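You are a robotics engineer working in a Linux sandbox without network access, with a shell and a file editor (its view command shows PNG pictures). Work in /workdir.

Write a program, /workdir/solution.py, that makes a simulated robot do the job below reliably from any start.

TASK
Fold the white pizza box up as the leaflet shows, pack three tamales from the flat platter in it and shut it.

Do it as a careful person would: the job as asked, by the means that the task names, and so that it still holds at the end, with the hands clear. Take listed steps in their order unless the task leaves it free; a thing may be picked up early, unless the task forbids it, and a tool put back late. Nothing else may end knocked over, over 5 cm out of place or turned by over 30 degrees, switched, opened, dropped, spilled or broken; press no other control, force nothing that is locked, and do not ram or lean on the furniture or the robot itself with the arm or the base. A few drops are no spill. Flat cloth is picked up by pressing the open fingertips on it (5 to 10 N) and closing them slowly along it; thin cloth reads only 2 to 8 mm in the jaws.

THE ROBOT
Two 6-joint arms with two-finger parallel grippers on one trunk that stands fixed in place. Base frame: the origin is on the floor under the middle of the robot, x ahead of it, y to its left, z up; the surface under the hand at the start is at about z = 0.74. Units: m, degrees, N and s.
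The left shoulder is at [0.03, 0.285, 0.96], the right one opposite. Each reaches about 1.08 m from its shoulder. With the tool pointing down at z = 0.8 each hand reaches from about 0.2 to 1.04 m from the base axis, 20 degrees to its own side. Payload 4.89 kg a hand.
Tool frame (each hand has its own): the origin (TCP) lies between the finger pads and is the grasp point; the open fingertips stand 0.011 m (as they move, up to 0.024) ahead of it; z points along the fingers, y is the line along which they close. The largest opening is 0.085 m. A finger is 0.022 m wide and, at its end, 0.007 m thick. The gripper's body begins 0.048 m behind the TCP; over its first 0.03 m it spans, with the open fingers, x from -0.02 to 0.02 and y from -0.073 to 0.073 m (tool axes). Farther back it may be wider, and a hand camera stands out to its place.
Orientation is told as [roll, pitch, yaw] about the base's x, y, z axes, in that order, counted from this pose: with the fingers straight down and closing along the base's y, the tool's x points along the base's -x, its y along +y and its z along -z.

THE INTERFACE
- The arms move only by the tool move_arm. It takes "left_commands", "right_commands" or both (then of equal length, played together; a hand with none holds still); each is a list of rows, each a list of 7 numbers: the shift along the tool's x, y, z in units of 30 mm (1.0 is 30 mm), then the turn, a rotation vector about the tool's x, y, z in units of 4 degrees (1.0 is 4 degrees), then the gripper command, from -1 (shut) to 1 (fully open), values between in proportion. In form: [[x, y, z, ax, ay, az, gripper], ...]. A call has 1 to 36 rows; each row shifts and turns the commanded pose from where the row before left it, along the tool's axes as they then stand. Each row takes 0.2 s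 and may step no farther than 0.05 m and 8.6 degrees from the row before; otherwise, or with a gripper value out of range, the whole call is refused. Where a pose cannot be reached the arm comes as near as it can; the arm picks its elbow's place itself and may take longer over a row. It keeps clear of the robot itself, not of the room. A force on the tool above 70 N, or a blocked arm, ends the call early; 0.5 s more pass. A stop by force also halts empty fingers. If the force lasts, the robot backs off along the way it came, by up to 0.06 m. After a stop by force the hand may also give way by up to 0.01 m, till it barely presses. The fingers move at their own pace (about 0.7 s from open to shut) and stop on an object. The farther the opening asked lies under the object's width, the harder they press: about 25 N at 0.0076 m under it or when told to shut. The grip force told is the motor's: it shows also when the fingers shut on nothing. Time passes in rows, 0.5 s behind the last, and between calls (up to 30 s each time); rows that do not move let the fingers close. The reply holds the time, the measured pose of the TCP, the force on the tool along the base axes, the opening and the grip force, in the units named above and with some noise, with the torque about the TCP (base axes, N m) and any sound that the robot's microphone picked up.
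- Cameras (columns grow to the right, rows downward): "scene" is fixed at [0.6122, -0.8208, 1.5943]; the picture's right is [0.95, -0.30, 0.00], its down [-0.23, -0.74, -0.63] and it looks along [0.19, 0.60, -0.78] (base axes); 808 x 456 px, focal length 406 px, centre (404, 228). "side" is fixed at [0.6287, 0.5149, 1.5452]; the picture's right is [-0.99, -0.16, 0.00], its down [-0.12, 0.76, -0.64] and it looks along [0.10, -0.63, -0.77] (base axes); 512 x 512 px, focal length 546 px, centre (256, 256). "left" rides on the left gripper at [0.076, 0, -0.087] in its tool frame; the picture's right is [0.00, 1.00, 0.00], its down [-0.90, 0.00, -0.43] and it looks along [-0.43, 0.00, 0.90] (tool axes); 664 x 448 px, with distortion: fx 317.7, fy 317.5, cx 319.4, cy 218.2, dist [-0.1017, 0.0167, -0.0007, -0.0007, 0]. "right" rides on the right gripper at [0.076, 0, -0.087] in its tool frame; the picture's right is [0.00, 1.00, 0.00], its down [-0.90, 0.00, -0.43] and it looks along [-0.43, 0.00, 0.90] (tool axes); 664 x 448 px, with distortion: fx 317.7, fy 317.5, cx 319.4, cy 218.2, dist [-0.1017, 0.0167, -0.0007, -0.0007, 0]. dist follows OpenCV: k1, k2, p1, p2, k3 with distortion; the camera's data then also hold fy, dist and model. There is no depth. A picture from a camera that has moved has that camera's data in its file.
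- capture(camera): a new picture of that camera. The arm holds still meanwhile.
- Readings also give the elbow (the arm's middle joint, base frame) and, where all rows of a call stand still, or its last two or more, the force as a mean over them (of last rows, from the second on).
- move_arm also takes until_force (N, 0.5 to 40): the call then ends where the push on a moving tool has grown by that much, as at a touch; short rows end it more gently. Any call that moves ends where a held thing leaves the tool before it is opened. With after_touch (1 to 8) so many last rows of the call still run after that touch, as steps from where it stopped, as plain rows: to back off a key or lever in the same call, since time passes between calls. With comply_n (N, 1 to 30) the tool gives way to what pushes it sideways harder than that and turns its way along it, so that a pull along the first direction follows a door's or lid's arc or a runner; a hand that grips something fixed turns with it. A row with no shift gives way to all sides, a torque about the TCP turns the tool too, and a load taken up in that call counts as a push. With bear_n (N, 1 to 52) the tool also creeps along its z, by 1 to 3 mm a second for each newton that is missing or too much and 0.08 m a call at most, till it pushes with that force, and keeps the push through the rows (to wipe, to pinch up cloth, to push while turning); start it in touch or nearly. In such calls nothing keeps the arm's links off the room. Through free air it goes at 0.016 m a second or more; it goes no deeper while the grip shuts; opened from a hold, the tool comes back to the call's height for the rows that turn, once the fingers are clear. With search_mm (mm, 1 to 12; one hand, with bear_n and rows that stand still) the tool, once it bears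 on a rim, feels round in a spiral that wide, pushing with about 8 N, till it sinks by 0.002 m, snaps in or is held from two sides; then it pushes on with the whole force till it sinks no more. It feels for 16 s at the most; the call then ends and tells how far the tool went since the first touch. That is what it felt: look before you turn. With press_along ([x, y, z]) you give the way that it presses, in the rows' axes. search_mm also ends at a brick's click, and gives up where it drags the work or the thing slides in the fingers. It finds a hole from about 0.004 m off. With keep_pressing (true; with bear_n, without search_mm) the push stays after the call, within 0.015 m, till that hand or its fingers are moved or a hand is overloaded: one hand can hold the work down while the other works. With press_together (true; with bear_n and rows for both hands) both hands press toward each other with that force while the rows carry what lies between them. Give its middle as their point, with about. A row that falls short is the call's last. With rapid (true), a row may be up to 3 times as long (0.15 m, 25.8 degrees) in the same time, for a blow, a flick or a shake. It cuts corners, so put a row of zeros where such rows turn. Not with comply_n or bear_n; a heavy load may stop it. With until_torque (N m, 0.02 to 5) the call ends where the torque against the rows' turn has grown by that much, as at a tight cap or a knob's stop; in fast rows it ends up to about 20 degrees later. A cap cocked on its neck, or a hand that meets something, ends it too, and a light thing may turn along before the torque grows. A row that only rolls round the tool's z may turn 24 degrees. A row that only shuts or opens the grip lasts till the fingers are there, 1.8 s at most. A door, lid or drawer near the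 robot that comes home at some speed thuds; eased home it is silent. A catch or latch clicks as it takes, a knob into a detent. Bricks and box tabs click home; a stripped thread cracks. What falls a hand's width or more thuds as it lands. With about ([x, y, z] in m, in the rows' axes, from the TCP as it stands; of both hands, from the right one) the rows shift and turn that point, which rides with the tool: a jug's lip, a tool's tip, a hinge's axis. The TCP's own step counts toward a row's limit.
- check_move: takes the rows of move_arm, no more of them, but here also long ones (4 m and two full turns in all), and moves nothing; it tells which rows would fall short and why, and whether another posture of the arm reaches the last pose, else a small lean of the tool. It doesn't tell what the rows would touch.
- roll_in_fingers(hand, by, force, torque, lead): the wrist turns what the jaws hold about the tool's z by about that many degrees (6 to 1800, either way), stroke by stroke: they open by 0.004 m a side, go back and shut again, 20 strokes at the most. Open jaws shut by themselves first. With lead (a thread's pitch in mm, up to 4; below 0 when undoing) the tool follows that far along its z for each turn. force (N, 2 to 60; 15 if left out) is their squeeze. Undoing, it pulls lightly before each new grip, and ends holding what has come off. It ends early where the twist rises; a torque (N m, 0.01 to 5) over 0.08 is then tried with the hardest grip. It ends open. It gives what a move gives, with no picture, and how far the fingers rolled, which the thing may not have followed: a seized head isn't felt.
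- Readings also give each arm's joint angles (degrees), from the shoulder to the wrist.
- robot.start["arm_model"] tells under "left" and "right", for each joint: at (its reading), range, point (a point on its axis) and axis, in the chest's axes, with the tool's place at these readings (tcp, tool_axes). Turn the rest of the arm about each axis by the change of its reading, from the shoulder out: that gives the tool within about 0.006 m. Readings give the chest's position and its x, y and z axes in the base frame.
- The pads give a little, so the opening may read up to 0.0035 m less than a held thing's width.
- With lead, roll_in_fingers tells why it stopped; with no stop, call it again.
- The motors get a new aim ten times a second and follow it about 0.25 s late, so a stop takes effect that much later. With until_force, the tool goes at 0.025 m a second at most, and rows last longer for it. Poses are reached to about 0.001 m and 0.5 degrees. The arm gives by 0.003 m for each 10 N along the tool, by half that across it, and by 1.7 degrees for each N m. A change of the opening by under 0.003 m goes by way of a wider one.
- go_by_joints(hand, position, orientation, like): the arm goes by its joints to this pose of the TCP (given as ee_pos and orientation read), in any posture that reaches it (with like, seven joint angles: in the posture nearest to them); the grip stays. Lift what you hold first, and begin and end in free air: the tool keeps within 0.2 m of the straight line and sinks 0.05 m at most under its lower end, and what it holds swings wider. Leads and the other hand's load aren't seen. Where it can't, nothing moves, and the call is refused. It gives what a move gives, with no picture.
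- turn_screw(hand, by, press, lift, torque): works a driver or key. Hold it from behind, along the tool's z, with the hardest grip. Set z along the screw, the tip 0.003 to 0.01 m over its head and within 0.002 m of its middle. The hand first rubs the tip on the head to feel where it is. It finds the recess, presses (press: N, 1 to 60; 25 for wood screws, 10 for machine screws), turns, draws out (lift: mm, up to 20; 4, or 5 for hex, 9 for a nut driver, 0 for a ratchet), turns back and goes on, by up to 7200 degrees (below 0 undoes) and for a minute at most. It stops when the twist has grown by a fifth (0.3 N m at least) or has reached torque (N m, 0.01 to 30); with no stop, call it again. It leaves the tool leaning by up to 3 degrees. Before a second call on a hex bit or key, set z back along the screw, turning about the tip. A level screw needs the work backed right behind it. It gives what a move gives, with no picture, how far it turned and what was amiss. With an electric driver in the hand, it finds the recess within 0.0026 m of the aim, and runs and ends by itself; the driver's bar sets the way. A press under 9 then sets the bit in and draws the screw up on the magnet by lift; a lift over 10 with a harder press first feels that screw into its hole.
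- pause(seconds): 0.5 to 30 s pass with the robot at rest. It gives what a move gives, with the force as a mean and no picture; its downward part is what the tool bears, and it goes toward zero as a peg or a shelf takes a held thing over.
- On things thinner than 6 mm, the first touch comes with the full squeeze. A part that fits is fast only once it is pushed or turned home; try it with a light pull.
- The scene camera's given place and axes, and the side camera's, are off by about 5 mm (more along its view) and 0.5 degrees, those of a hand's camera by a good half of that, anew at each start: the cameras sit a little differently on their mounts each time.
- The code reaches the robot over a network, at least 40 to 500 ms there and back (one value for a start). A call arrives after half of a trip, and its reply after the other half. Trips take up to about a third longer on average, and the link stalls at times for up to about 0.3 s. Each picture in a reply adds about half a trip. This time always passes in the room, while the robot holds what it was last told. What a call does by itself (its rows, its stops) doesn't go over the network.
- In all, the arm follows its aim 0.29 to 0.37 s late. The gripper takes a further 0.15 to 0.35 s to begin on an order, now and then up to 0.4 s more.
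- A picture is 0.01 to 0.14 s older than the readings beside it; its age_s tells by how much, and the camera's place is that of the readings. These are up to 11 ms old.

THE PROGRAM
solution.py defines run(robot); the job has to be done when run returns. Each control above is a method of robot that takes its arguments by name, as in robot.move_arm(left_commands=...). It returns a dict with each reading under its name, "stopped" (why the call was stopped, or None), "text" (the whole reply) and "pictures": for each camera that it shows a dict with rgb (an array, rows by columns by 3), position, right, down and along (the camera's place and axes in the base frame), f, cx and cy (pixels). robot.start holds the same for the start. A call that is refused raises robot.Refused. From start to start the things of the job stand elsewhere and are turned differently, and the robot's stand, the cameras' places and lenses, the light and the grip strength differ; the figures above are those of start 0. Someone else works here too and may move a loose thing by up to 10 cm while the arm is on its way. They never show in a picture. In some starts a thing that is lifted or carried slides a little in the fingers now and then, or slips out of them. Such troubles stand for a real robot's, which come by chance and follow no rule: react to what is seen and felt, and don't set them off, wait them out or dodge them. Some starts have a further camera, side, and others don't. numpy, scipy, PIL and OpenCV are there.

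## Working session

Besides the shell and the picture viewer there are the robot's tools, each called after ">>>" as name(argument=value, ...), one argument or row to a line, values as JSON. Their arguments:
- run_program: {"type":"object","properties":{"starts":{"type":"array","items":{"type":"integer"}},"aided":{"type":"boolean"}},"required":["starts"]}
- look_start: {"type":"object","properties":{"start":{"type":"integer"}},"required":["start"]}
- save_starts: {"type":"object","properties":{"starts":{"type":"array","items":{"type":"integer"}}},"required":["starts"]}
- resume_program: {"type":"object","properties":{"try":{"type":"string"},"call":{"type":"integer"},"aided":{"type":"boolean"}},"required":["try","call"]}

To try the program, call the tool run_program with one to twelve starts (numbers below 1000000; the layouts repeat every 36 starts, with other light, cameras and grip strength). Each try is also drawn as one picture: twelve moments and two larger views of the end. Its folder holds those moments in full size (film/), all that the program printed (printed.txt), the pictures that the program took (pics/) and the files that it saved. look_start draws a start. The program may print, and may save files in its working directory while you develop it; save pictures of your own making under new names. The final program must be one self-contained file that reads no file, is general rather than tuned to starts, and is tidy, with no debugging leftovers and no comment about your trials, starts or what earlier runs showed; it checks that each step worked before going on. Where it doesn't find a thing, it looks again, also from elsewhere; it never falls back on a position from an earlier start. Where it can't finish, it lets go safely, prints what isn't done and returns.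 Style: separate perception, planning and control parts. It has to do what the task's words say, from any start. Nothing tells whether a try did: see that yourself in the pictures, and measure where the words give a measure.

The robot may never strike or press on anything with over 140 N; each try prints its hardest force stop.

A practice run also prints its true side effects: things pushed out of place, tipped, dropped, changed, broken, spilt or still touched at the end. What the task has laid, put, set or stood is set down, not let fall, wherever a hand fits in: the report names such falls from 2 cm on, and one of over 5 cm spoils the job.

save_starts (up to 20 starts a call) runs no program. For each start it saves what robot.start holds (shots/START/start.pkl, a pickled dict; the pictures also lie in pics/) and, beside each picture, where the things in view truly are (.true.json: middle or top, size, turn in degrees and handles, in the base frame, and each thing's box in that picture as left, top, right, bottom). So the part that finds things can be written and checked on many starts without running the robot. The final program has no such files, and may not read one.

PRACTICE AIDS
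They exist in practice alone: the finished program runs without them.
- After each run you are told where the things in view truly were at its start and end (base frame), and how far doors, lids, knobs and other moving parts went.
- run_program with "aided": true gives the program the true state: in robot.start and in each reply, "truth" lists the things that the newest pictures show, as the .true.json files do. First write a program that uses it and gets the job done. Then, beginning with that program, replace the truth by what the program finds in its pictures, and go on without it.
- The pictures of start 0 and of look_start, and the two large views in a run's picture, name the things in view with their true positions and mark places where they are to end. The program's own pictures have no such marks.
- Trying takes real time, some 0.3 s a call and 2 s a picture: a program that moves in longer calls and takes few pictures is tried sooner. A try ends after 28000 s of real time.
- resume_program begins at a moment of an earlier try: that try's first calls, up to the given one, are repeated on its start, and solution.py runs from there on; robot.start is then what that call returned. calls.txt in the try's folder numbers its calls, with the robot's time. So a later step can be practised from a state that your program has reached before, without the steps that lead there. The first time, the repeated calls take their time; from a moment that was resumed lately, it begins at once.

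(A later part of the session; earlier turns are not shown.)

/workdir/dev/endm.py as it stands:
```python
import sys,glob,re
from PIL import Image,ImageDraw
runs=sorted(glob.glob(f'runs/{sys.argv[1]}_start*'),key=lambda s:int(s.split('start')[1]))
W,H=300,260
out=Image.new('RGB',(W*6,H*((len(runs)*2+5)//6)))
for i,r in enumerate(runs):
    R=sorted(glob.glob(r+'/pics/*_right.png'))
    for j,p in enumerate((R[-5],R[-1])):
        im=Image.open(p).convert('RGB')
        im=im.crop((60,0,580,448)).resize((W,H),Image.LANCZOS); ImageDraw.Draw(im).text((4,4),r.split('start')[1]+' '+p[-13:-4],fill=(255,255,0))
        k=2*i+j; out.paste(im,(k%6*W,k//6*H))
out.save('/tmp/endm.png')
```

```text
truly, at the end (base frame, m): white pizza box middle [0.771, -0.083, 0.741], turned 179.0 degrees; tamale middle [0.773, -0.036, 0.754], turned 176.0 degrees; white pizza box inside top [0.771, -0.085, 0.743], turned 179.0 degrees; tamale middle [0.768, -0.083, 0.754], turned 180.0 degrees; tamale middle [0.77, -0.142, 0.754], turned 178.0 degrees; white pizza box wall top middle [0.773, 0.005, 0.795], turned to 88.4 degrees (shut 90.0, open 0.0); white pizza box right back ear middle [0.711, -0.17, 0.768], turned to 89.6 degrees (shut 90.0, open 0.0); white pizza box right front ear middle [0.715, 0.006, 0.768], turned to 89.6 degrees (shut 90.0, open 0.0); white pizza box back wall middle [0.768, -0.176, 0.768], turned to 87.7 degrees (shut 90.0, open 0.0); white pizza box front wall middle [0.773, 0.008, 0.768], turned to 89.5 degrees (shut 90.0, open 0.0); white pizza box inner wall middle [0.773, 0.001, 0.769], turned to 90.8 degrees (shut 90.0, open 0.0); white pizza box lid flap middle [0.773, -0.003, 0.767], turned to 85.7 degrees (shut 90.0, open 0.0); white pizza box lid middle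 [0.771, -0.091, 0.792], turned to 94.1 degrees (shut 90.0, open 0.0); white pizza box left back ear middle [0.826, -0.173, 0.768], turned to 89.6 degrees (shut 90.0, open 0.0); white pizza box right lid wing middle [0.689, -0.086, 0.771], turned to 92.2 degrees (shut 90.0, open 0.0); white pizza box right side middle [0.684, -0.081, 0.768], turned to 89.6 degrees (shut 90.0, open 0.0)
truly, parts that move: white pizza box right back ear turns from 90 (shut) to 0 (open) degrees: 0 at the start, -53.2 to 159.7 on the way, 89.6 at the end; white pizza box right lid wing turns from 90 (shut) to 0 (open) degrees: 0 at the start, 0 to 162.1 on the way, 92.2 at the end; white pizza box right side turns from 90 (shut) to 0 (open) degrees: -0 at the start, -0 to 153.3 on the way, 89.6 at the end; white pizza box back wall turns from 90 (shut) to 0 (open) degrees: -0 at the start, -1.4 to 90.5 on the way, 87.7 at the end; white pizza box lid turns from 90 (shut) to 0 (open) degrees: -0 at the start, -1.4 to 94.1 on the way, 94.1 at the end; white pizza box lid flap turns from 90 (shut) to 0 (open) degrees: 0 at the start, 0 to 105.5 on the way, 85.7 at the end; white pizza box right front ear turns from 90 (shut) to 0 (open) degrees: -0 at the start, -53.3 to 157.2 on the way, 89.6 at the end; white pizza box inner wall turns from 90 (shut) to 0 (open) degrees: -0 at the start, -0.6 to 109.3 on the way, 90.8 at the end
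The box is folded, packed and shut.

start 5730: the program ran to its end; ended at 695 s after 324 calls; force stops 0; side effects: none; picture: runs/062_start5730/film.png
truly, at the start (base frame, m): white pizza box middle [0.745, -0.103, 0.741], turned 165.0 degrees; tamale middle [0.925, 0.29, 0.759], turned 140.0 degrees; white pizza box inside top [0.745, -0.104, 0.743], turned 165.0 degrees; tamale middle [0.823, 0.181, 0.759], turned 141.0 degrees; tamale middle [0.874, 0.235, 0.759], turned 135.0 degrees; white pizza box right side middle [0.636, -0.074, 0.741], turned to -0.0 degrees (shut 90.0, open 0.0); white pizza box right back ear middle [0.606, -0.187, 0.741], turned to 0.0 degrees (shut 90.0, open 0.0); white pizza box back wall middle [0.715, -0.217, 0.741], turned to -0.0 degrees (shut 90.0, open 0.0); white pizza box right front ear middle [0.666, 0.04, 0.741], turned to -0.0 degrees (shut 90.0, open 0.0); white pizza box front wall middle [0.775, 0.012, 0.741], turned to -0.0 degrees (shut 90.0, open 0.0); white pizza box left side middle [0.854, -0.132, 0.741], turned to -0.0 degrees (shut 90.0, open 0.0); white pizza box right lid wing middle [0.585, -0.303, 0.741], turned to 0.0 degrees (shut 90.0, open 0.0); white pizza box left back ear middle [0.824, -0.245, 0.741], turned to 0.0 degrees (shut 90.0, open 0.0); white pizza box wall top middle [0.783, 0.041, 0.741], turned to -0.0 degrees (shut 90.0, open 0.0); white pizza box lid middle [0.686, -0.326, 0.741], turned to -0.0 degrees (shut 90.0, open 0.0); white pizza box inner wall middle [0.791, 0.069, 0.741], turned to -0.0 degrees (shut 90.0, open 0.0)
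truly, at the end (base frame, m): white pizza box middle [0.714, -0.09, 0.741], turned 179.0 degrees; tamale middle [0.712, -0.042, 0.754], turned 179.0 degrees; white pizza box inside top [0.714, -0.092, 0.743], turned 179.0 degrees; tamale middle [0.711, -0.091, 0.754], turned -180.0 degrees; tamale middle [0.712, -0.149, 0.754], turned 179.0 degrees; white pizza box wall top middle [0.716, -0.002, 0.795], turned to 88.9 degrees (shut 90.0, open 0.0); white pizza box right back ear middle [0.655, -0.178, 0.768], turned to 89.7 degrees (shut 90.0, open 0.0); white pizza box back wall middle [0.713, -0.183, 0.768], turned to 87.9 degrees (shut 90.0, open 0.0); white pizza box right front ear middle [0.658, -0.001, 0.768], turned to 89.6 degrees (shut 90.0, open 0.0); white pizza box front wall middle [0.716, 0.002, 0.768], turned to 89.5 degrees (shut 90.0, open 0.0); white pizza box inner wall middle [0.716, -0.005, 0.768], turned to 90.3 degrees (shut 90.0, open 0.0); white pizza box left back ear middle [0.77, -0.179, 0.768], turned to 89.8 degrees (shut 90.0, open 0.0); white pizza box lid flap middle [0.715, -0.01, 0.768], turned to 86.3 degrees (shut 90.0, open 0.0); white pizza box lid middle [0.714, -0.097, 0.792], turned to 93.5 degrees (shut 90.0, open 0.0); white pizza box left front ear middle [0.773, -0.003, 0.768], turned to 89.6 degrees (shut 90.0, open 0.0); white pizza box right lid wing middle [0.633, -0.093, 0.772], turned to 92.0 degrees (shut 90.0, open 0.0)
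truly, parts that move: white pizza box right side turns from 90 (shut) to 0 (open) degrees: -0 at the start, -0 to 151.7 on the way, 89.5 at the end; white pizza box right back ear turns from 90 (shut) to 0 (open) degrees: 0 at the start, -47.5 to 159.2 on the way, 89.7 at the end; white pizza box back wall turns from 90 (shut) to 0 (open) degrees: -0 at the start, -0.8 to 90.5 on the way, 87.9 at the end; white pizza box right front ear turns from 90 (shut) to 0 (open) degrees: -0 at the start, -47.5 to 161.5 on the way, 89.6 at the end; white pizza box front wall turns from 90 (shut) to 0 (open) degrees: -0 at the start, -0 to 90 on the way, 89.5 at the end; white pizza box left side turns from 90 (shut) to 0 (open) degrees: -0 at the start, -0 to 146.8 on the way, 89.5 at the end; white pizza box right lid wing turns from 90 (shut) to 0 (open) degrees: 0 at the start, 0 to 163.4 on the way, 92 at the end; white pizza box left back ear turns from 90 (shut) to 0 (open) degrees: 0 at the start, -27.9 to 156.6 on the way, 89.8 at the end
The box is folded, packed and shut.

start 5767: the program ran to its end; ended at 640 s after 324 calls; force stops 0; side effects: none; picture: runs/062_start5767/film.png
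truly, at the start (base frame, m): white pizza box middle [0.763, -0.062, 0.741], turned -160.0 degrees; tamale middle [0.776, 0.33, 0.759], turned -111.0 degrees; white pizza box inside top [0.763, -0.064, 0.743], turned -160.0 degrees; tamale middle [0.844, 0.299, 0.759], turned -116.0 degrees; tamale middle [0.913, 0.268, 0.759], turned -110.0 degrees; white pizza box right side middle [0.657, -0.102, 0.741], turned to 0.0 degrees (shut 90.0, open 0.0); white pizza box right back ear middle [0.698, -0.212, 0.741], turned to 0.0 degrees (shut 90.0, open 0.0); white pizza box right front ear middle [0.616, 0.008, 0.741], turned to -0.0 degrees (shut 90.0, open 0.0); white pizza box back wall middle [0.804, -0.173, 0.741], turned to -0.0 degrees (shut 90.0, open 0.0); white pizza box right lid wing middle [0.749, -0.318, 0.741], turned to 0.0 degrees (shut 90.0, open 0.0); white pizza box front wall middle [0.721, 0.049, 0.741], turned to -0.0 degrees (shut 90.0, open 0.0); white pizza box wall top middle [0.711, 0.077, 0.741], turned to -0.0 degrees (shut 90.0, open 0.0); white pizza box inner wall middle [0.701, 0.104, 0.741], turned to -0.0 degrees (shut 90.0, open 0.0); white pizza box lid middle [0.844, -0.279, 0.741], turned to 0.0 degrees (shut 90.0, open 0.0)
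truly, at the end (base frame, m): white pizza box middle [0.72, -0.086, 0.741], turned 179.0 degrees; tamale middle [0.719, -0.039, 0.754], turned 178.0 degrees; white pizza box inside top [0.72, -0.088, 0.743], turned 179.0 degrees; tamale middle [0.718, -0.085, 0.754], turned -180.0 degrees; tamale middle [0.718, -0.144, 0.754], turned 179.0 degrees; white pizza box wall top middle [0.721, 0.003, 0.795], turned to 88.8 degrees (shut 90.0, open 0.0); white pizza box right back ear middle [0.661, -0.173, 0.768], turned to 89.6 degrees (shut 90.0, open 0.0); white pizza box back wall middle [0.718, -0.179, 0.768], turned to 87.8 degrees (shut 90.0, open 0.0); white pizza box right front ear middle [0.664, 0.003, 0.768], turned to 89.6 degrees (shut 90.0, open 0.0); white pizza box front wall middle [0.721, 0.006, 0.768], turned to 89.5 degrees (shut 90.0, open 0.0); white pizza box inner wall middle [0.721, -0.001, 0.769], turned to 90.4 degrees (shut 90.0, open 0.0); white pizza box left back ear middle [0.776, -0.175, 0.768], turned to 89.6 degrees (shut 90.0, open 0.0); white pizza box lid flap middle [0.721, -0.006, 0.767], turned to 85.6 degrees (shut 90.0, open 0.0); white pizza box lid middle [0.72, -0.093, 0.791], turned to 94.2 degrees (shut 90.0, open 0.0); white pizza box left front ear middle [0.779, 0.002, 0.768], turned to 89.6 degrees (shut 90.0, open 0.0); white pizza box right lid wing middle [0.639, -0.089, 0.771], turned to 91.9 degrees (shut 90.0, open 0.0)
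truly, parts that move: white pizza box right side turns from 90 (shut) to 0 (open) degrees: 0 at the start, 0 to 150.1 on the way, 89.6 at the end; white pizza box right back ear turns from 90 (shut) to 0 (open) degrees: 0 at the start, -41.2 to 159.6 on the way, 89.6 at the end; white pizza box right front ear turns from 90 (shut) to 0 (open) degrees: -0 at the start, -41.3 to 158.7 on the way, 89.6 at the end; white pizza box back wall turns from 90 (shut) to 0 (open) degrees: -0 at the start, -0.7 to 90.5 on the way, 87.8 at the end; white pizza box right lid wing turns from 90 (shut) to 0 (open) degrees: 0 at the start, 0 to 158.7 on the way, 91.9 at the end; white pizza box front wall turns from 90 (shut) to 0 (open) degrees: -0 at the start, -0 to 89.9 on the way, 89.5 at the end; white pizza box wall top turns from 90 (shut) to 0 (open) degrees: -0 at the start, -0 to 97.4 on the way, 88.8 at the end; white pizza box inner wall turns from 90 (shut) to 0 (open) degrees: -0 at the start, -1.3 to 109.3 on the way, 90.4 at the end
The box is folded, packed and shut.

start 5804: the program ran to its end; ended at 661 s after 340 calls; force stops 0; side effects: none; picture: runs/062_start5804/film.png
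truly, at the start (base frame, m): white pizza box middle [0.812, -0.187, 0.741], turned 144.0 degrees; tamale middle [0.769, 0.152, 0.759], turned -144.0 degrees; white pizza box inside top [0.811, -0.188, 0.743], turned 144.0 degrees; tamale middle [0.69, 0.279, 0.759], turned -145.0 degrees; tamale middle [0.729, 0.215, 0.759], turned -150.0 degrees; white pizza box right back ear middle [0.651, -0.214, 0.741], turned to 0.0 degrees (shut 90.0, open 0.0); white pizza box right side middle [0.721, -0.12, 0.741], turned to 0.0 degrees (shut 90.0, open 0.0); flat platter middle [0.729, 0.215, 0.744], turned -148.0 degrees; white pizza box right lid wing middle [0.59, -0.315, 0.741], turned to 0.0 degrees (shut 90.0, open 0.0); white pizza box back wall middle [0.742, -0.282, 0.741], turned to -0.0 degrees (shut 90.0, open 0.0); white pizza box lid middle [0.675, -0.373, 0.741], turned to 0.0 degrees (shut 90.0, open 0.0); white pizza box right front ear middle [0.791, -0.025, 0.741], turned to -0.0 degrees (shut 90.0, open 0.0); white pizza box front wall middle [0.882, -0.091, 0.741], turned to -0.0 degrees (shut 90.0, open 0.0); white pizza box left back ear middle [0.834, -0.348, 0.741], turned to 0.0 degrees (shut 90.0, open 0.0); white pizza box left side middle [0.903, -0.254, 0.741], turned to 0.0 degrees (shut 90.0, open 0.0); white pizza box lid flap middle [0.611, -0.46, 0.741], turned to 0.0 degrees (shut 90.0, open 0.0)
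truly, at the end (base frame, m): white pizza box middle [0.667, -0.085, 0.741], turned 180.0 degrees; tamale middle [0.67, -0.04, 0.754], turned 180.0 degrees; white pizza box inside top [0.667, -0.087, 0.743], turned 180.0 degrees; tamale middle [0.667, -0.086, 0.754], turned -180.0 degrees; tamale middle [0.668, -0.143, 0.754], turned -180.0 degrees; white pizza box wall top middle [0.668, 0.004, 0.794], turned to 91.3 degrees (shut 90.0, open 0.0); white pizza box back wall middle [0.667, -0.178, 0.768], turned to 87.7 degrees (shut 90.0, open 0.0); white pizza box right back ear middle [0.61, -0.173, 0.768], turned to 89.5 degrees (shut 90.0, open 0.0); white pizza box left back ear middle [0.725, -0.174, 0.768], turned to 89.5 degrees (shut 90.0, open 0.0); white pizza box front wall middle [0.668, 0.007, 0.768], turned to 89.5 degrees (shut 90.0, open 0.0); white pizza box inner wall middle [0.668, 0.0, 0.768], turned to 87.9 degrees (shut 90.0, open 0.0); white pizza box right front ear middle [0.611, 0.004, 0.768], turned to 89.6 degrees (shut 90.0, open 0.0); white pizza box lid flap middle [0.668, -0.005, 0.767], turned to 85.8 degrees (shut 90.0, open 0.0); flat platter middle [0.729, 0.215, 0.744], turned -148.0 degrees; white pizza box left front ear middle [0.725, 0.003, 0.768], turned to 89.6 degrees (shut 90.0, open 0.0); white pizza box lid middle [0.667, -0.092, 0.792], turned to 94.0 degrees (shut 90.0, open 0.0)
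truly, parts that move: white pizza box right back ear turns from 90 (shut) to 0 (open) degrees: 0 at the start, -60.8 to 161.5 on the way, 89.5 at the end; white pizza box right side turns from 90 (shut) to 0 (open) degrees: 0 at the start, -0.1 to 155.6 on the way, 89.8 at the end; white pizza box right lid wing turns from 90 (shut) to 0 (open) degrees: 0 at the start, 0 to 161 on the way, 91.8 at the end; white pizza box back wall turns from 90 (shut) to 0 (open) degrees: -0 at the start, -1 to 90.5 on the way, 87.7 at the end; white pizza box lid turns from 90 (shut) to 0 (open) degrees: 0 at the start, -1.5 to 94 on the way, 94 at the end; white pizza box right front ear turns from 90 (shut) to 0 (open) degrees: -0 at the start, -60.9 to 157.9 on the way, 89.6 at the end; white pizza box front wall turns from 90 (shut) to 0 (open) degrees: -0 at the start, -0 to 89.9 on the way, 89.5 at the end; white pizza box left back ear turns from 90 (shut) to 0 (open) degrees: 0 at the start, -27.2 to 157.9 on the way, 89.5 at the end
The box is folded, packed and shut.

start 5841: the program ran to its end; ended at 790 s after 341 calls; force stops 0; side effects: none; picture: runs/062_start5841/film.png
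truly, at the start (base frame, m): white pizza box middle [0.841, -0.178, 0.741], turned 158.0 degrees; tamale middle [0.851, 0.237, 0.759], turned -131.0 degrees; white pizza box inside top [0.841, -0.18, 0.743], turned 158.0 degrees; tamale middle [0.793, 0.284, 0.759], turned -126.0 degrees; tamale middle [0.909, 0.19, 0.759], turned -125.0 degrees; white pizza box right back ear middle [0.693, -0.245, 0.741], turned to 0.0 degrees (shut 90.0, open 0.0); white pizza box right side middle [0.736, -0.136, 0.741], turned to 0.0 degrees (shut 90.0, open 0.0); white pizza box right lid wing middle [0.658, -0.357, 0.741], turned to 0.0 degrees (shut 90.0, open 0.0); white pizza box back wall middle [0.797, -0.288, 0.741], turned to -0.0 degrees (shut 90.0, open 0.0); white pizza box lid middle [0.755, -0.393, 0.741], turned to 0.0 degrees (shut 90.0, open 0.0); white pizza box right front ear middle [0.781, -0.027, 0.741], turned to -0.0 degrees (shut 90.0, open 0.0); flat platter middle [0.851, 0.237, 0.744], turned -129.0 degrees; white pizza box front wall middle [0.886, -0.069, 0.741], turned to -0.0 degrees (shut 90.0, open 0.0); white pizza box lid flap middle [0.714, -0.493, 0.741], turned to 0.0 degrees (shut 90.0, open 0.0); white pizza box left back ear middle [0.902, -0.33, 0.741], turned to 0.0 degrees (shut 90.0, open 0.0); white pizza box wall top middle [0.897, -0.041, 0.741], turned to -0.0 degrees (shut 90.0, open 0.0)
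truly, at the end (base frame, m): white pizza box middle [0.769, -0.089, 0.741], turned 180.0 degrees; tamale middle [0.77, -0.037, 0.754], turned -179.0 degrees; white pizza box inside top [0.769, -0.091, 0.743], turned 180.0 degrees; tamale middle [0.768, -0.088, 0.754], turned -180.0 degrees; tamale middle [0.768, -0.148, 0.754], turned 180.0 degrees; white pizza box right back ear middle [0.711, -0.177, 0.768], turned to 89.5 degrees (shut 90.0, open 0.0); white pizza box wall top middle [0.769, 0.0, 0.795], turned to 89.3 degrees (shut 90.0, open 0.0); white pizza box back wall middle [0.768, -0.182, 0.768], turned to 87.7 degrees (shut 90.0, open 0.0); white pizza box right front ear middle [0.712, 0.0, 0.768], turned to 89.6 degrees (shut 90.0, open 0.0); white pizza box front wall middle [0.769, 0.003, 0.768], turned to 89.5 degrees (shut 90.0, open 0.0); white pizza box inner wall middle [0.769, -0.004, 0.768], turned to 90.0 degrees (shut 90.0, open 0.0); white pizza box lid middle [0.769, -0.096, 0.791], turned to 94.2 degrees (shut 90.0, open 0.0); white pizza box lid flap middle [0.769, -0.009, 0.766], turned to 85.5 degrees (shut 90.0, open 0.0); white pizza box left back ear middle [0.826, -0.178, 0.768], turned to 89.5 degrees (shut 90.0, open 0.0); white pizza box right lid wing middle [0.688, -0.093, 0.771], turned to 92.2 degrees (shut 90.0, open 0.0); white pizza box right side middle [0.682, -0.088, 0.768], turned to 89.6 degrees (shut 90.0, open 0.0)
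truly, parts that move: white pizza box right back ear turns from 90 (shut) to 0 (open) degrees: 0 at the start, -52.9 to 159.9 on the way, 89.5 at the end; white pizza box right side turns from 90 (shut) to 0 (open) degrees: 0 at the start, 0 to 153.2 on the way, 89.6 at the end; white pizza box right lid wing turns from 90 (shut) to 0 (open) degrees: 0 at the start, 0 to 162.4 on the way, 92.2 at the end; white pizza box back wall turns from 90 (shut) to 0 (open) degrees: -0 at the start, -1.3 to 90.5 on the way, 87.7 at the end; white pizza box lid turns from 90 (shut) to 0 (open) degrees: 0 at the start, -1.5 to 94.2 on the way, 94.2 at the end; white pizza box right front ear turns from 90 (shut) to 0 (open) degrees: -0 at the start, -52.9 to 157.7 on the way, 89.6 at the end; white pizza box front wall turns from 90 (shut) to 0 (open) degrees: -0 at the start, -0 to 90 on the way, 89.5 at the end; white pizza box lid flap turns from 90 (shut) to 0 (open) degrees: 0 at the start, 0 to 106.2 on the way, 85.5 at the end
The box is folded, packed and shut.

start 5878: the program ran to its end; ended at 699 s after 334 calls; force stops 0; side effects: none; picture: runs/062_start5878/film.png
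truly, at the start (base frame, m): white pizza box middle [0.71, -0.215, 0.741], turned 173.0 degrees; tamale middle [0.843, 0.136, 0.759], turned 18.0 degrees; white pizza box inside top [0.709, -0.217, 0.743], turned 173.0 degrees; tamale middle [0.868, 0.065, 0.759], turned 23.0 degrees; tamale middle [0.818, 0.207, 0.759], turned 24.0 degrees; white pizza box right back ear middle [0.583, -0.318, 0.741], turned to 0.0 degrees (shut 90.0, open 0.0); white pizza box right lid wing middle [0.579, -0.435, 0.741], turned to 0.0 degrees (shut 90.0, open 0.0); white pizza box right side middle [0.597, -0.201, 0.741], turned to 0.0 degrees (shut 90.0, open 0.0); white pizza box back wall middle [0.695, -0.332, 0.741], turned to -0.0 degrees (shut 90.0, open 0.0); white pizza box lid middle [0.681, -0.444, 0.741], turned to 0.0 degrees (shut 90.0, open 0.0); white pizza box right front ear middle [0.612, -0.084, 0.741], turned to -0.0 degrees (shut 90.0, open 0.0); white pizza box left back ear middle [0.807, -0.346, 0.741], turned to 0.0 degrees (shut 90.0, open 0.0); white pizza box lid flap middle [0.668, -0.552, 0.741], turned to 0.0 degrees (shut 90.0, open 0.0); white pizza box left lid wing middle [0.783, -0.461, 0.741], turned to 0.0 degrees (shut 90.0, open 0.0); white pizza box front wall middle [0.724, -0.098, 0.741], turned to -0.0 degrees (shut 90.0, open 0.0); white pizza box left side middle [0.822, -0.229, 0.741], turned to 0.0 degrees (shut 90.0, open 0.0)
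truly, at the end (base frame, m): white pizza box middle [0.67, -0.09, 0.741], turned -180.0 degrees; tamale middle [0.676, -0.04, 0.754], turned 1.0 degrees; white pizza box inside top [0.67, -0.092, 0.743], turned -180.0 degrees; tamale middle [0.674, -0.089, 0.754], turned 1.0 degrees; tamale middle [0.674, -0.148, 0.754], turned 0.0 degrees; white pizza box wall top middle [0.669, -0.002, 0.795], turned to 89.6 degrees (shut 90.0, open 0.0); white pizza box back wall middle [0.67, -0.183, 0.768], turned to 87.8 degrees (shut 90.0, open 0.0); white pizza box right back ear middle [0.612, -0.179, 0.768], turned to 89.6 degrees (shut 90.0, open 0.0); white pizza box left back ear middle [0.727, -0.178, 0.768], turned to 89.6 degrees (shut 90.0, open 0.0); white pizza box front wall middle [0.669, 0.002, 0.768], turned to 89.5 degrees (shut 90.0, open 0.0); white pizza box inner wall middle [0.669, -0.005, 0.768], turned to 89.6 degrees (shut 90.0, open 0.0); white pizza box right front ear middle [0.612, -0.002, 0.768], turned to 89.6 degrees (shut 90.0, open 0.0); white pizza box lid flap middle [0.669, -0.01, 0.768], turned to 86.0 degrees (shut 90.0, open 0.0); white pizza box lid middle [0.67, -0.097, 0.792], turned to 93.8 degrees (shut 90.0, open 0.0); white pizza box left front ear middle [0.727, -0.002, 0.768], turned to 89.6 degrees (shut 90.0, open 0.0); white pizza box right lid wing middle [0.588, -0.094, 0.771], turned to 92.1 degrees (shut 90.0, open 0.0)
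truly, parts that move: white pizza box right back ear turns from 90 (shut) to 0 (open) degrees: 0 at the start, -48.8 to 162.4 on the way, 89.6 at the end; white pizza box right lid wing turns from 90 (shut) to 0 (open) degrees: 0 at the start, 0 to 159.4 on the way, 92.1 at the end; white pizza box right side turns from 90 (shut) to 0 (open) degrees: 0 at the start, 0 to 152.1 on the way, 89.5 at the end; white pizza box back wall turns from 90 (shut) to 0 (open) degrees: -0 at the start, -0.5 to 90.5 on the way, 87.8 at the end; white pizza box lid turns from 90 (shut) to 0 (open) degrees: 0 at the start, -1.3 to 93.8 on the way, 93.8 at the end; white pizza box right front ear turns from 90 (shut) to 0 (open) degrees: -0 at the start, -48.9 to 156.4 on the way, 89.6 at the end; white pizza box left back ear turns from 90 (shut) to 0 (open) degrees: 0 at the start, -29.3 to 157.7 on the way, 89.6 at the end; white pizza box lid flap turns from 90 (shut) to 0 (open) degrees: 0 at the start, 0 to 108.9 on the way, 86 at the end
The box is folded, packed and shut.

start 5915: the program ran to its end; ended at 714 s after 313 calls; force stops 0; side effects: none; picture: runs/062_start5915/film.png
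truly, at the start (base frame, m): white pizza box middle [0.795, -0.225, 0.741], turned 174.0 degrees; tamale middle [0.854, 0.113, 0.759], turned -18.0 degrees; white pizza box inside top [0.794, -0.226, 0.743], turned 174.0 degrees; tamale middle [0.882, 0.183, 0.759], turned -23.0 degrees; tamale middle [0.909, 0.253, 0.759], turned -17.0 degrees; white pizza box right back ear middle [0.67, -0.329, 0.741], turned to 0.0 degrees (shut 90.0, open 0.0); white pizza box right side middle [0.682, -0.213, 0.741], turned to 0.0 degrees (shut 90.0, open 0.0); white pizza box back wall middle [0.782, -0.342, 0.741], turned to -0.0 degrees (shut 90.0, open 0.0); white pizza box right lid wing middle [0.667, -0.447, 0.741], turned to 0.0 degrees (shut 90.0, open 0.0); white pizza box lid middle [0.77, -0.455, 0.741], turned to 0.0 degrees (shut 90.0, open 0.0); white pizza box right front ear middle [0.695, -0.096, 0.741], turned to -0.0 degrees (shut 90.0, open 0.0); white pizza box left back ear middle [0.894, -0.354, 0.741], turned to 0.0 degrees (shut 90.0, open 0.0); white pizza box left side middle [0.907, -0.237, 0.741], turned to 0.0 degrees (shut 90.0, open 0.0); white pizza box front wall middle [0.807, -0.107, 0.741], turned to -0.0 degrees (shut 90.0, open 0.0); white pizza box wall top middle [0.811, -0.077, 0.741], turned to -0.0 degrees (shut 90.0, open 0.0); white pizza box left lid wing middle [0.871, -0.469, 0.741], turned to 0.0 degrees (shut 90.0, open 0.0)
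truly, at the end (base frame, m): white pizza box middle [0.668, -0.088, 0.741], turned 180.0 degrees; tamale middle [0.673, -0.044, 0.754], turned 0.0 degrees; white pizza box inside top [0.668, -0.09, 0.743], turned 180.0 degrees; tamale middle [0.672, -0.088, 0.754], turned 1.0 degrees; tamale middle [0.674, -0.146, 0.754], turned 0.0 degrees; white pizza box wall top middle [0.668, 0.0, 0.794], turned to 91.3 degrees (shut 90.0, open 0.0); white pizza box back wall middle [0.667, -0.181, 0.768], turned to 87.8 degrees (shut 90.0, open 0.0); white pizza box right back ear middle [0.61, -0.176, 0.768], turned to 89.5 degrees (shut 90.0, open 0.0); white pizza box left back ear middle [0.724, -0.177, 0.768], turned to 89.5 degrees (shut 90.0, open 0.0); white pizza box front wall middle [0.668, 0.004, 0.768], turned to 89.5 degrees (shut 90.0, open 0.0); white pizza box inner wall middle [0.668, -0.004, 0.768], turned to 87.9 degrees (shut 90.0, open 0.0); white pizza box right front ear middle [0.611, 0.0, 0.768], turned to 89.6 degrees (shut 90.0, open 0.0); white pizza box lid flap middle [0.668, -0.008, 0.766], turned to 85.5 degrees (shut 90.0, open 0.0); white pizza box left front ear middle [0.725, 0.0, 0.768], turned to 89.6 degrees (shut 90.0, open 0.0); white pizza box lid middle [0.668, -0.095, 0.791], turned to 94.3 degrees (shut 90.0, open 0.0); white pizza box right lid wing middle [0.586, -0.092, 0.77], turned to 92.1 degrees (shut 90.0, open 0.0)
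truly, parts that move: white pizza box right back ear turns from 90 (shut) to 0 (open) degrees: 0 at the start, -60.9 to 157.3 on the way, 89.5 at the end; white pizza box right side turns from 90 (shut) to 0 (open) degrees: 0 at the start, 0 to 155.6 on the way, 90.3 at the end; white pizza box back wall turns from 90 (shut) to 0 (open) degrees: -0 at the start, -1 to 90.5 on the way, 87.8 at the end; white pizza box right lid wing turns from 90 (shut) to 0 (open) degrees: 0 at the start, 0 to 162.9 on the way, 92.1 at the end; white pizza box lid turns from 90 (shut) to 0 (open) degrees: 0 at the start, -1.4 to 94.3 on the way, 94.3 at the end; white pizza box right front ear turns from 90 (shut) to 0 (open) degrees: -0 at the start, -61 to 158.6 on the way, 89.6 at the end; white pizza box left back ear turns from 90 (shut) to 0 (open) degrees: 0 at the start, -27.9 to 156.7 on the way, 89.5 at the end; white pizza box left side turns from 90 (shut) to 0 (open) degrees: 0 at the start, 0 to 146.9 on the way, 89.6 at the end
The box is folded, packed and shut.
```

```bash
cd /workdir && python3 dev/endm.py 062 && cat runs/062_*/printed.txt | sort | uniq -c; cmp solution.py old/solution_060.py && echo same; echo ---; head -20 runs/062_start5915/calls.txt; echo ---; grep -il -E "thud|left the tool|leaves the tool|slip" runs/06[012]_*/calls.txt | head; ls runs/062_start5915
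```

```text
     12 The box is folded, packed and shut.
same
---
1 1.9 s move_arm
2 2.2 s capture
3 2.8 s capture
4 7.3 s move_arm
5 7.6 s capture
6 8.1 s capture
7 12.0 s move_arm
8 12.3 s capture
9 12.8 s capture
10 15.1 s move_arm
11 19.0 s move_arm
12 20.4 s move_arm
13 20.7 s capture
14 21.2 s capture
15 25.1 s move_arm
16 25.4 s capture
17 25.9 s capture
18 30.9 s move_arm
19 32.7 s move_arm
20 38.1 s move_arm
---
calls.txt
film
film.png
pics
printed.txt
solution.py
```

View /tmp/endm.png

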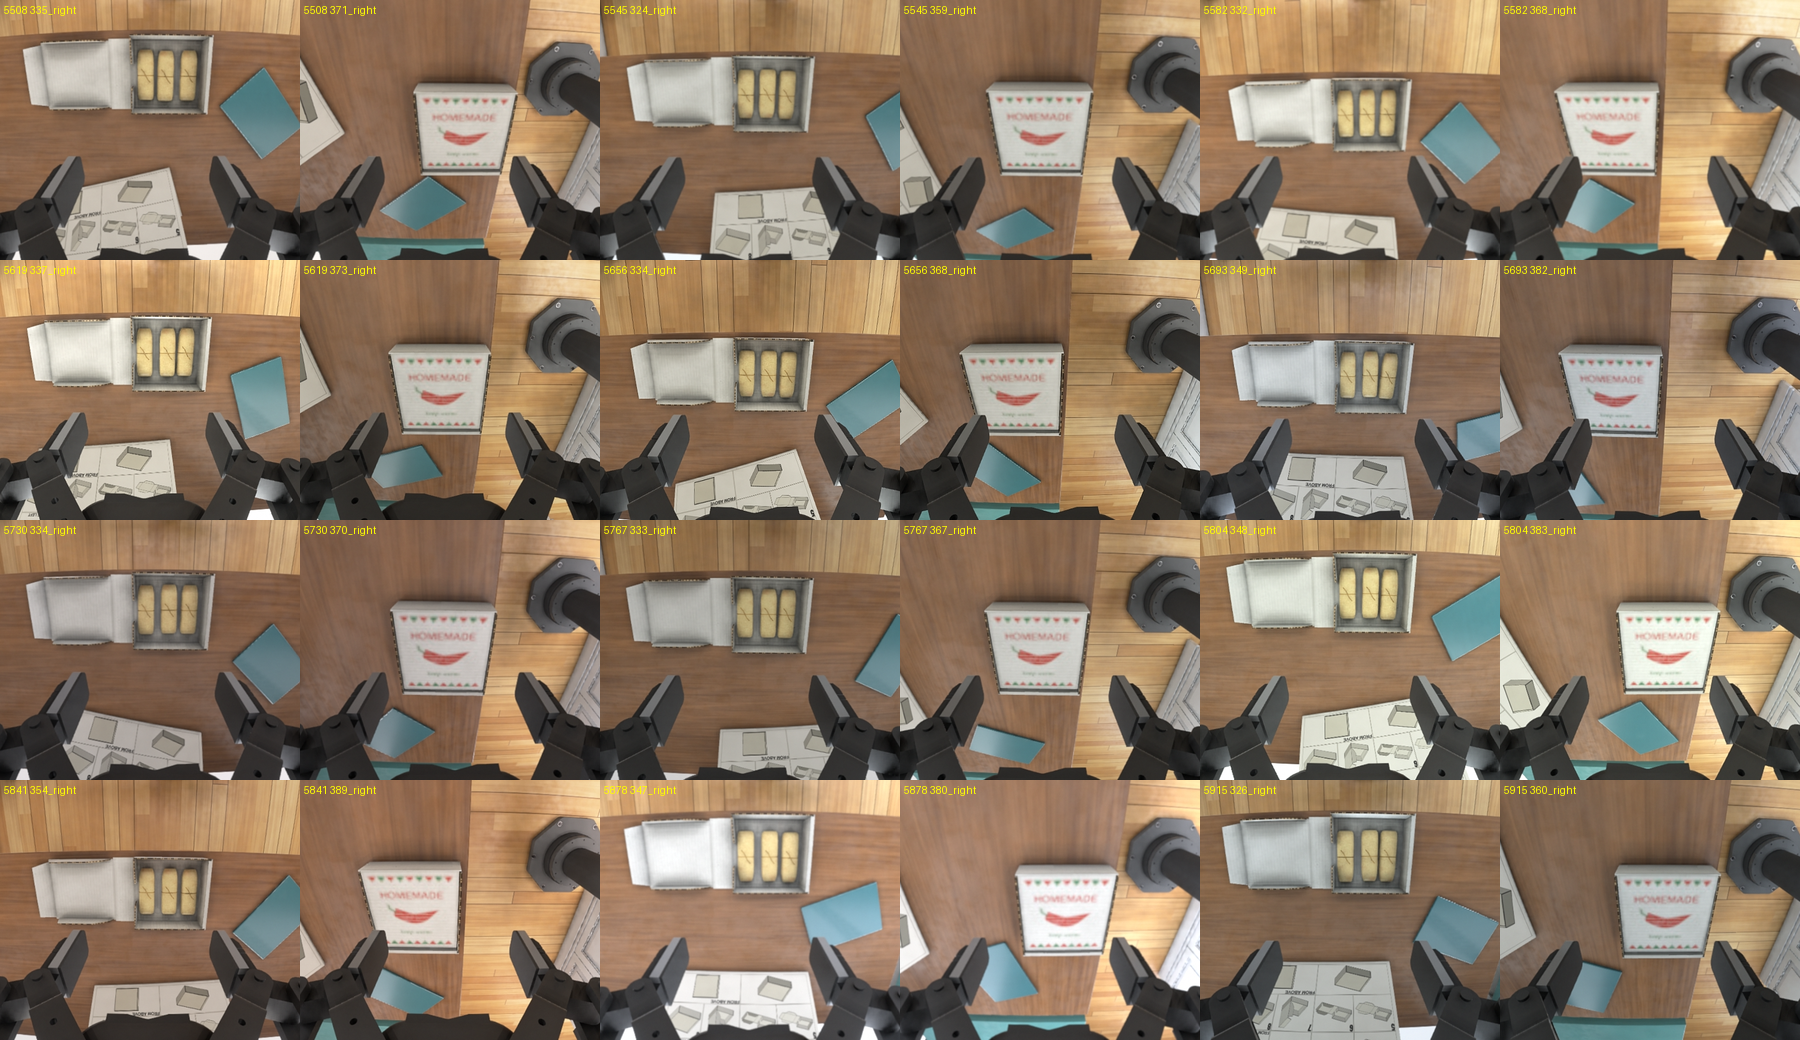

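```bash
cd /workdir && python3 -m py_compile solution.py && grep -n -E "^import|^from" solution.py; echo "--- suspicious words"; grep -n -i -E "truth|open\(|imwrite|\.save|pickle|debug|todo|trial|start [0-9]|sleep|earlier run" solution.py; echo "--- prints"; grep -n "print(" solution.py; echo "--- unused names"; python3 - <<'E'
import ast,re
s=open('solution.py').read(); t=ast.parse(s)
names=set()
for n in ast.walk(t):
    if isinstance(n,(ast.FunctionDef,ast.ClassDef)): names.add(n.name)
for n in t.body:
    if isinstance(n,ast.Assign):
        for x in n.targets:
            for y in ast.walk(x):
                if isinstance(y,ast.Name): names.add(y.id)
print([n for n in sorted(names) if len(re.findall(r'\b'+re.escape(n)+r'\b',s))<2])
E
echo "--- job part"; cat src/f_job.py | tail -150
```

```text
7:import re
8:from contextlib import suppress
10:import cv2
11:import numpy as np
12:from scipy.spatial.transform import Rotation
--- suspicious words
--- prints
1101:                print(f"Trouble in {words}: {trouble}")
1578:        print(f"Trouble in taking the hands clear: {trouble}")
1579:    print("Not done: " + "; ".join(undone) if undone else "The box is folded, packed and shut.")
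--- unused names
['run']
--- job part
                if tamale.is_near(grip.tamale, 12, 10):
                    break
                arms.go("left", grip.taking(HOVER, opening))
        else:
            raise Trouble("the tamale isn't where the hand comes")
        if tamale.is_on_edge or arms.go("left", grip.taking(10.5, opening), step=4, until_force=6):
            arms.go("left", grip.taking(65, opening), step=15)
            self.draw_clear(grip)
            raise Trouble("the tamale stands on edge" if tamale.is_on_edge else "a finger met something on the way down")
        self.carried = grip
        arms.go("left", *[grip.taking(10.5, 0)] * 4)
        if not 30 < arms.opening("left") < 46:
            raise Trouble("the tamale isn't in the fingers")
        arms.go("left", grip.taking(HOVER, 0), step=15, carrying=True)
        return grip

    def draw_clear(self, grip):
        """Rests the shut fingertips on the tamale under the hand and draws it to where it can be gripped."""
        arms = self.arms
        tamale, *others = self.sight(grip)
        if not tamale.is_near(grip.tamale, 12, 10):
            return
        arms.go("left", *[grip.taking(65, 0)] * 4)
        if arms.go("left", grip.taking(15, 0), step=2.5, until_force=2.5):
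            position, axes, _ = pressing = arms.raised("left", -4)
            shift = self.plan.clearing_shift(tamale, others, self.eyes.edge)
            arms.go("left", pressing, (position + shift, axes, 0), step=3)
        arms.go("left", arms.raised("left", 50), step=15)

    def lay(self, grip, v):
        arms = self.arms
        arms.go("left", grip.laying(self.plan.slot(v), HOVER, 0), step=25, carrying=True)
        self.look()
        slot = self.plan.slot(v)
        arms.go("left", grip.laying(slot, HOVER, 0), grip.laying(slot, HOVER - 10, 0), step=5, exact=True, carrying=True)
        if self.lower(lambda z: grip.laying(slot, z, 0)) > 25:
            raise Trouble("the tamale rests on something")
        self.carried = None
        self.release()

    def lower(self, pose_at):
        """Lowers the tamale till it rests; returns the height at which it does."""
        arms = self.arms
        if not arms.go("left", pose_at(20), step=5, until_force=5, carrying=True):
            arms.go("left", pose_at(-4), step=2, until_force=4, carrying=True)
        return 1000 * (arms.measured("left")[0] - pose_at(0)[0])[2]

    def release(self):
        arms = self.arms
        position, axes, _ = arms.aim["left"]
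        arms.go("left", *[(position, axes, arms.opening("left") + 7)] * 4)
        arms.go("left", arms.raised("left", 30), step=6)
        arms.go("left", arms.raised("left", 45))

    # ---- shutting

    def is_shut(self):
        return self.angle("back") > 80 and self.angle("back") + self.angle("lid") > 174

    def shut(self):
        if self.is_shut():
            return
        if self.angle("back") < 80 or self.angle("lid") < 76:
            self.place_box()
            self.raise_lid()
            self.tuck_flap()
        for _ in range(2):
            self.press_lid()
            if self.is_shut():
                return
            if self.angle("lid") < 76:
                break
        raise Trouble("the lid doesn't stay shut")

    def raise_lid(self):
        """Holds the front wall and, by the near wing, creases the back wall so that a finger gets under the lid."""
        arms, front, hand = self.arms, self.plan.front_hand, self.plan.lid_hand
        is_low = self.angle("back") < 14
        arms.travel({front: self.plan.astride_front(40, 90, -30),
                     hand: self.plan.astride_wing(self.angle("back"), self.angle("lid"), 40, 90) if is_low else self.plan.behind(380, 260)})
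        self.look()
        plan, back, lid = self.plan, self.angle("back"), self.angle("lid")
        grips = {front: (plan.astride_front(0, WALL_GRIP, -30), DOUBLE)}
        if is_low:
            grips[hand] = (plan.astride_wing(back, lid, 0), SINGLE)
        arms.descend({holding: (*pose[:2], 40) for holding, (pose, _) in grips.items()})
        self.pinch(grips)
        if is_low:
            self.eyes.expect({"back": 20, "lid": 0}, [LID_LOW])
            arms.go(hand, *(plan.astride_wing(a, lid * (72 - a) / (72 - back), 0) for a in np.linspace(back, 72, 19)), step=12)
            arms.go(hand, *(plan.astride_wing(a, 0, 0) for a in range(66, 33, -6)), *[plan.astride_wing(34, 0, 40)] * 4,
                    plan.astride_wing(34, 0, 40, 70), step=30)
            self.look()
            if self.angle("back") < 14:
                raise Trouble("the back wall doesn't come up")
            arms.go(hand, plan.behind(300, 230))

    def tuck_flap(self):
        """Swings the lid over, and bends its flap in behind the front wall while the back wall is backed."""
        arms, plan, bent = self.arms, self.plan, np.clip(self.angle("lid"), 0, 55)
        front, lid = plan.front_hand, plan.lid_hand

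        def over(angles):
            return [plan.on_lid(90, a, 160 - a / 2) for a in np.maximum(angles, bent)]

        self.eyes.expect(unsure=[LID_ANYHOW])
        arms.go(lid, plan.behind(380, 140), plan.behind(380, 60), plan.behind(335, 30))
        arms.go(lid, *(plan.on_lid(a, bent, 150 + a / 9 - bent / 2) for a in range(12, 91, 6)), step=25)
        arms.go(lid, *over((5, 10)), step=15)
        arms.go(front, *[plan.astride_front(36, WALL_GRIP, -30)] * 3, plan.astride_front(36, 66, -30, -92),
                plan.astride_front(36, 80, -30, -170), plan.on_flap(58, 50, -70))
        arms.go(lid, *over(range(15, 61, 3)), step=15)
        self.eyes.expect({"back": 90, "lid": 60})
        try:
            self.look()
        finally:
            self.eyes.expect(unsure=[LID_ANYHOW])
        plan = self.plan
        arms.go(front, plan.on_flap(60, 50, -40, 30), plan.on_flap(60, 50, 0, 20), plan.on_flap(60, 50), step=20, exact=True)
        arms.go(front, plan.on_flap(62, 58), step=3)
        arms.go(lid, arms.raised(lid, 25), plan.backstop(40, 110), plan.backstop(30), plan.backstop(0), step=30, exact=True)
        arms.go(front, *(plan.on_flap(np.interp(a, (58, 85, 104), (62, 68, 71)), a, (a - 58) / 11.5)
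                         for a in np.linspace(58, 104, 9)[1:]), plan.on_flap(79, 104, 4), step=3)
        if np.linalg.norm(arms.force(front)) > 15:
            raise Trouble("the lid jams")
        arms.go(lid, plan.backstop(30), plan.backstop(30, 100))

    def press_lid(self):
        arms, plan = self.arms, self.plan
        front, lid = plan.front_hand, plan.lid_hand
        self.eyes.expect({"back": 90, "lid": 92, "flap": 88}, [LID_ANYHOW])
        arms.go(lid, plan.on_lid(90, 60, 120), plan.on_lid(90, 76, 120), step=30, exact=True)
        arms.go(lid, plan.on_lid(90, 80, 120), step=2)
        if arms.aim[front][0][2] < self.eyes.height + 0.13:
            arms.go(front, plan.on_flap(79, 104, -15), plan.on_flap(79, 104, -50, 30), step=10)
        arms.go(lid, plan.on_lid(90, 86, 120), plan.on_lid(90, 92, 120), step=3)
        arms.go(lid, arms.raised(lid, 10), arms.raised(lid, 100), step=20)
        arms.travel(side_views(plan.frame.origin, 240))
        arms.wait(3)
        self.look()


def run(robot):
    job = Job(robot)
    undone = job.do()
    try:
        job.let_go()
    except (Trouble, robot.Refused) as trouble:
        print(f"Trouble in taking the hands clear: {trouble}")
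    print("Not done: " + "; ".join(undone) if undone else "The box is folded, packed and shut.")
```

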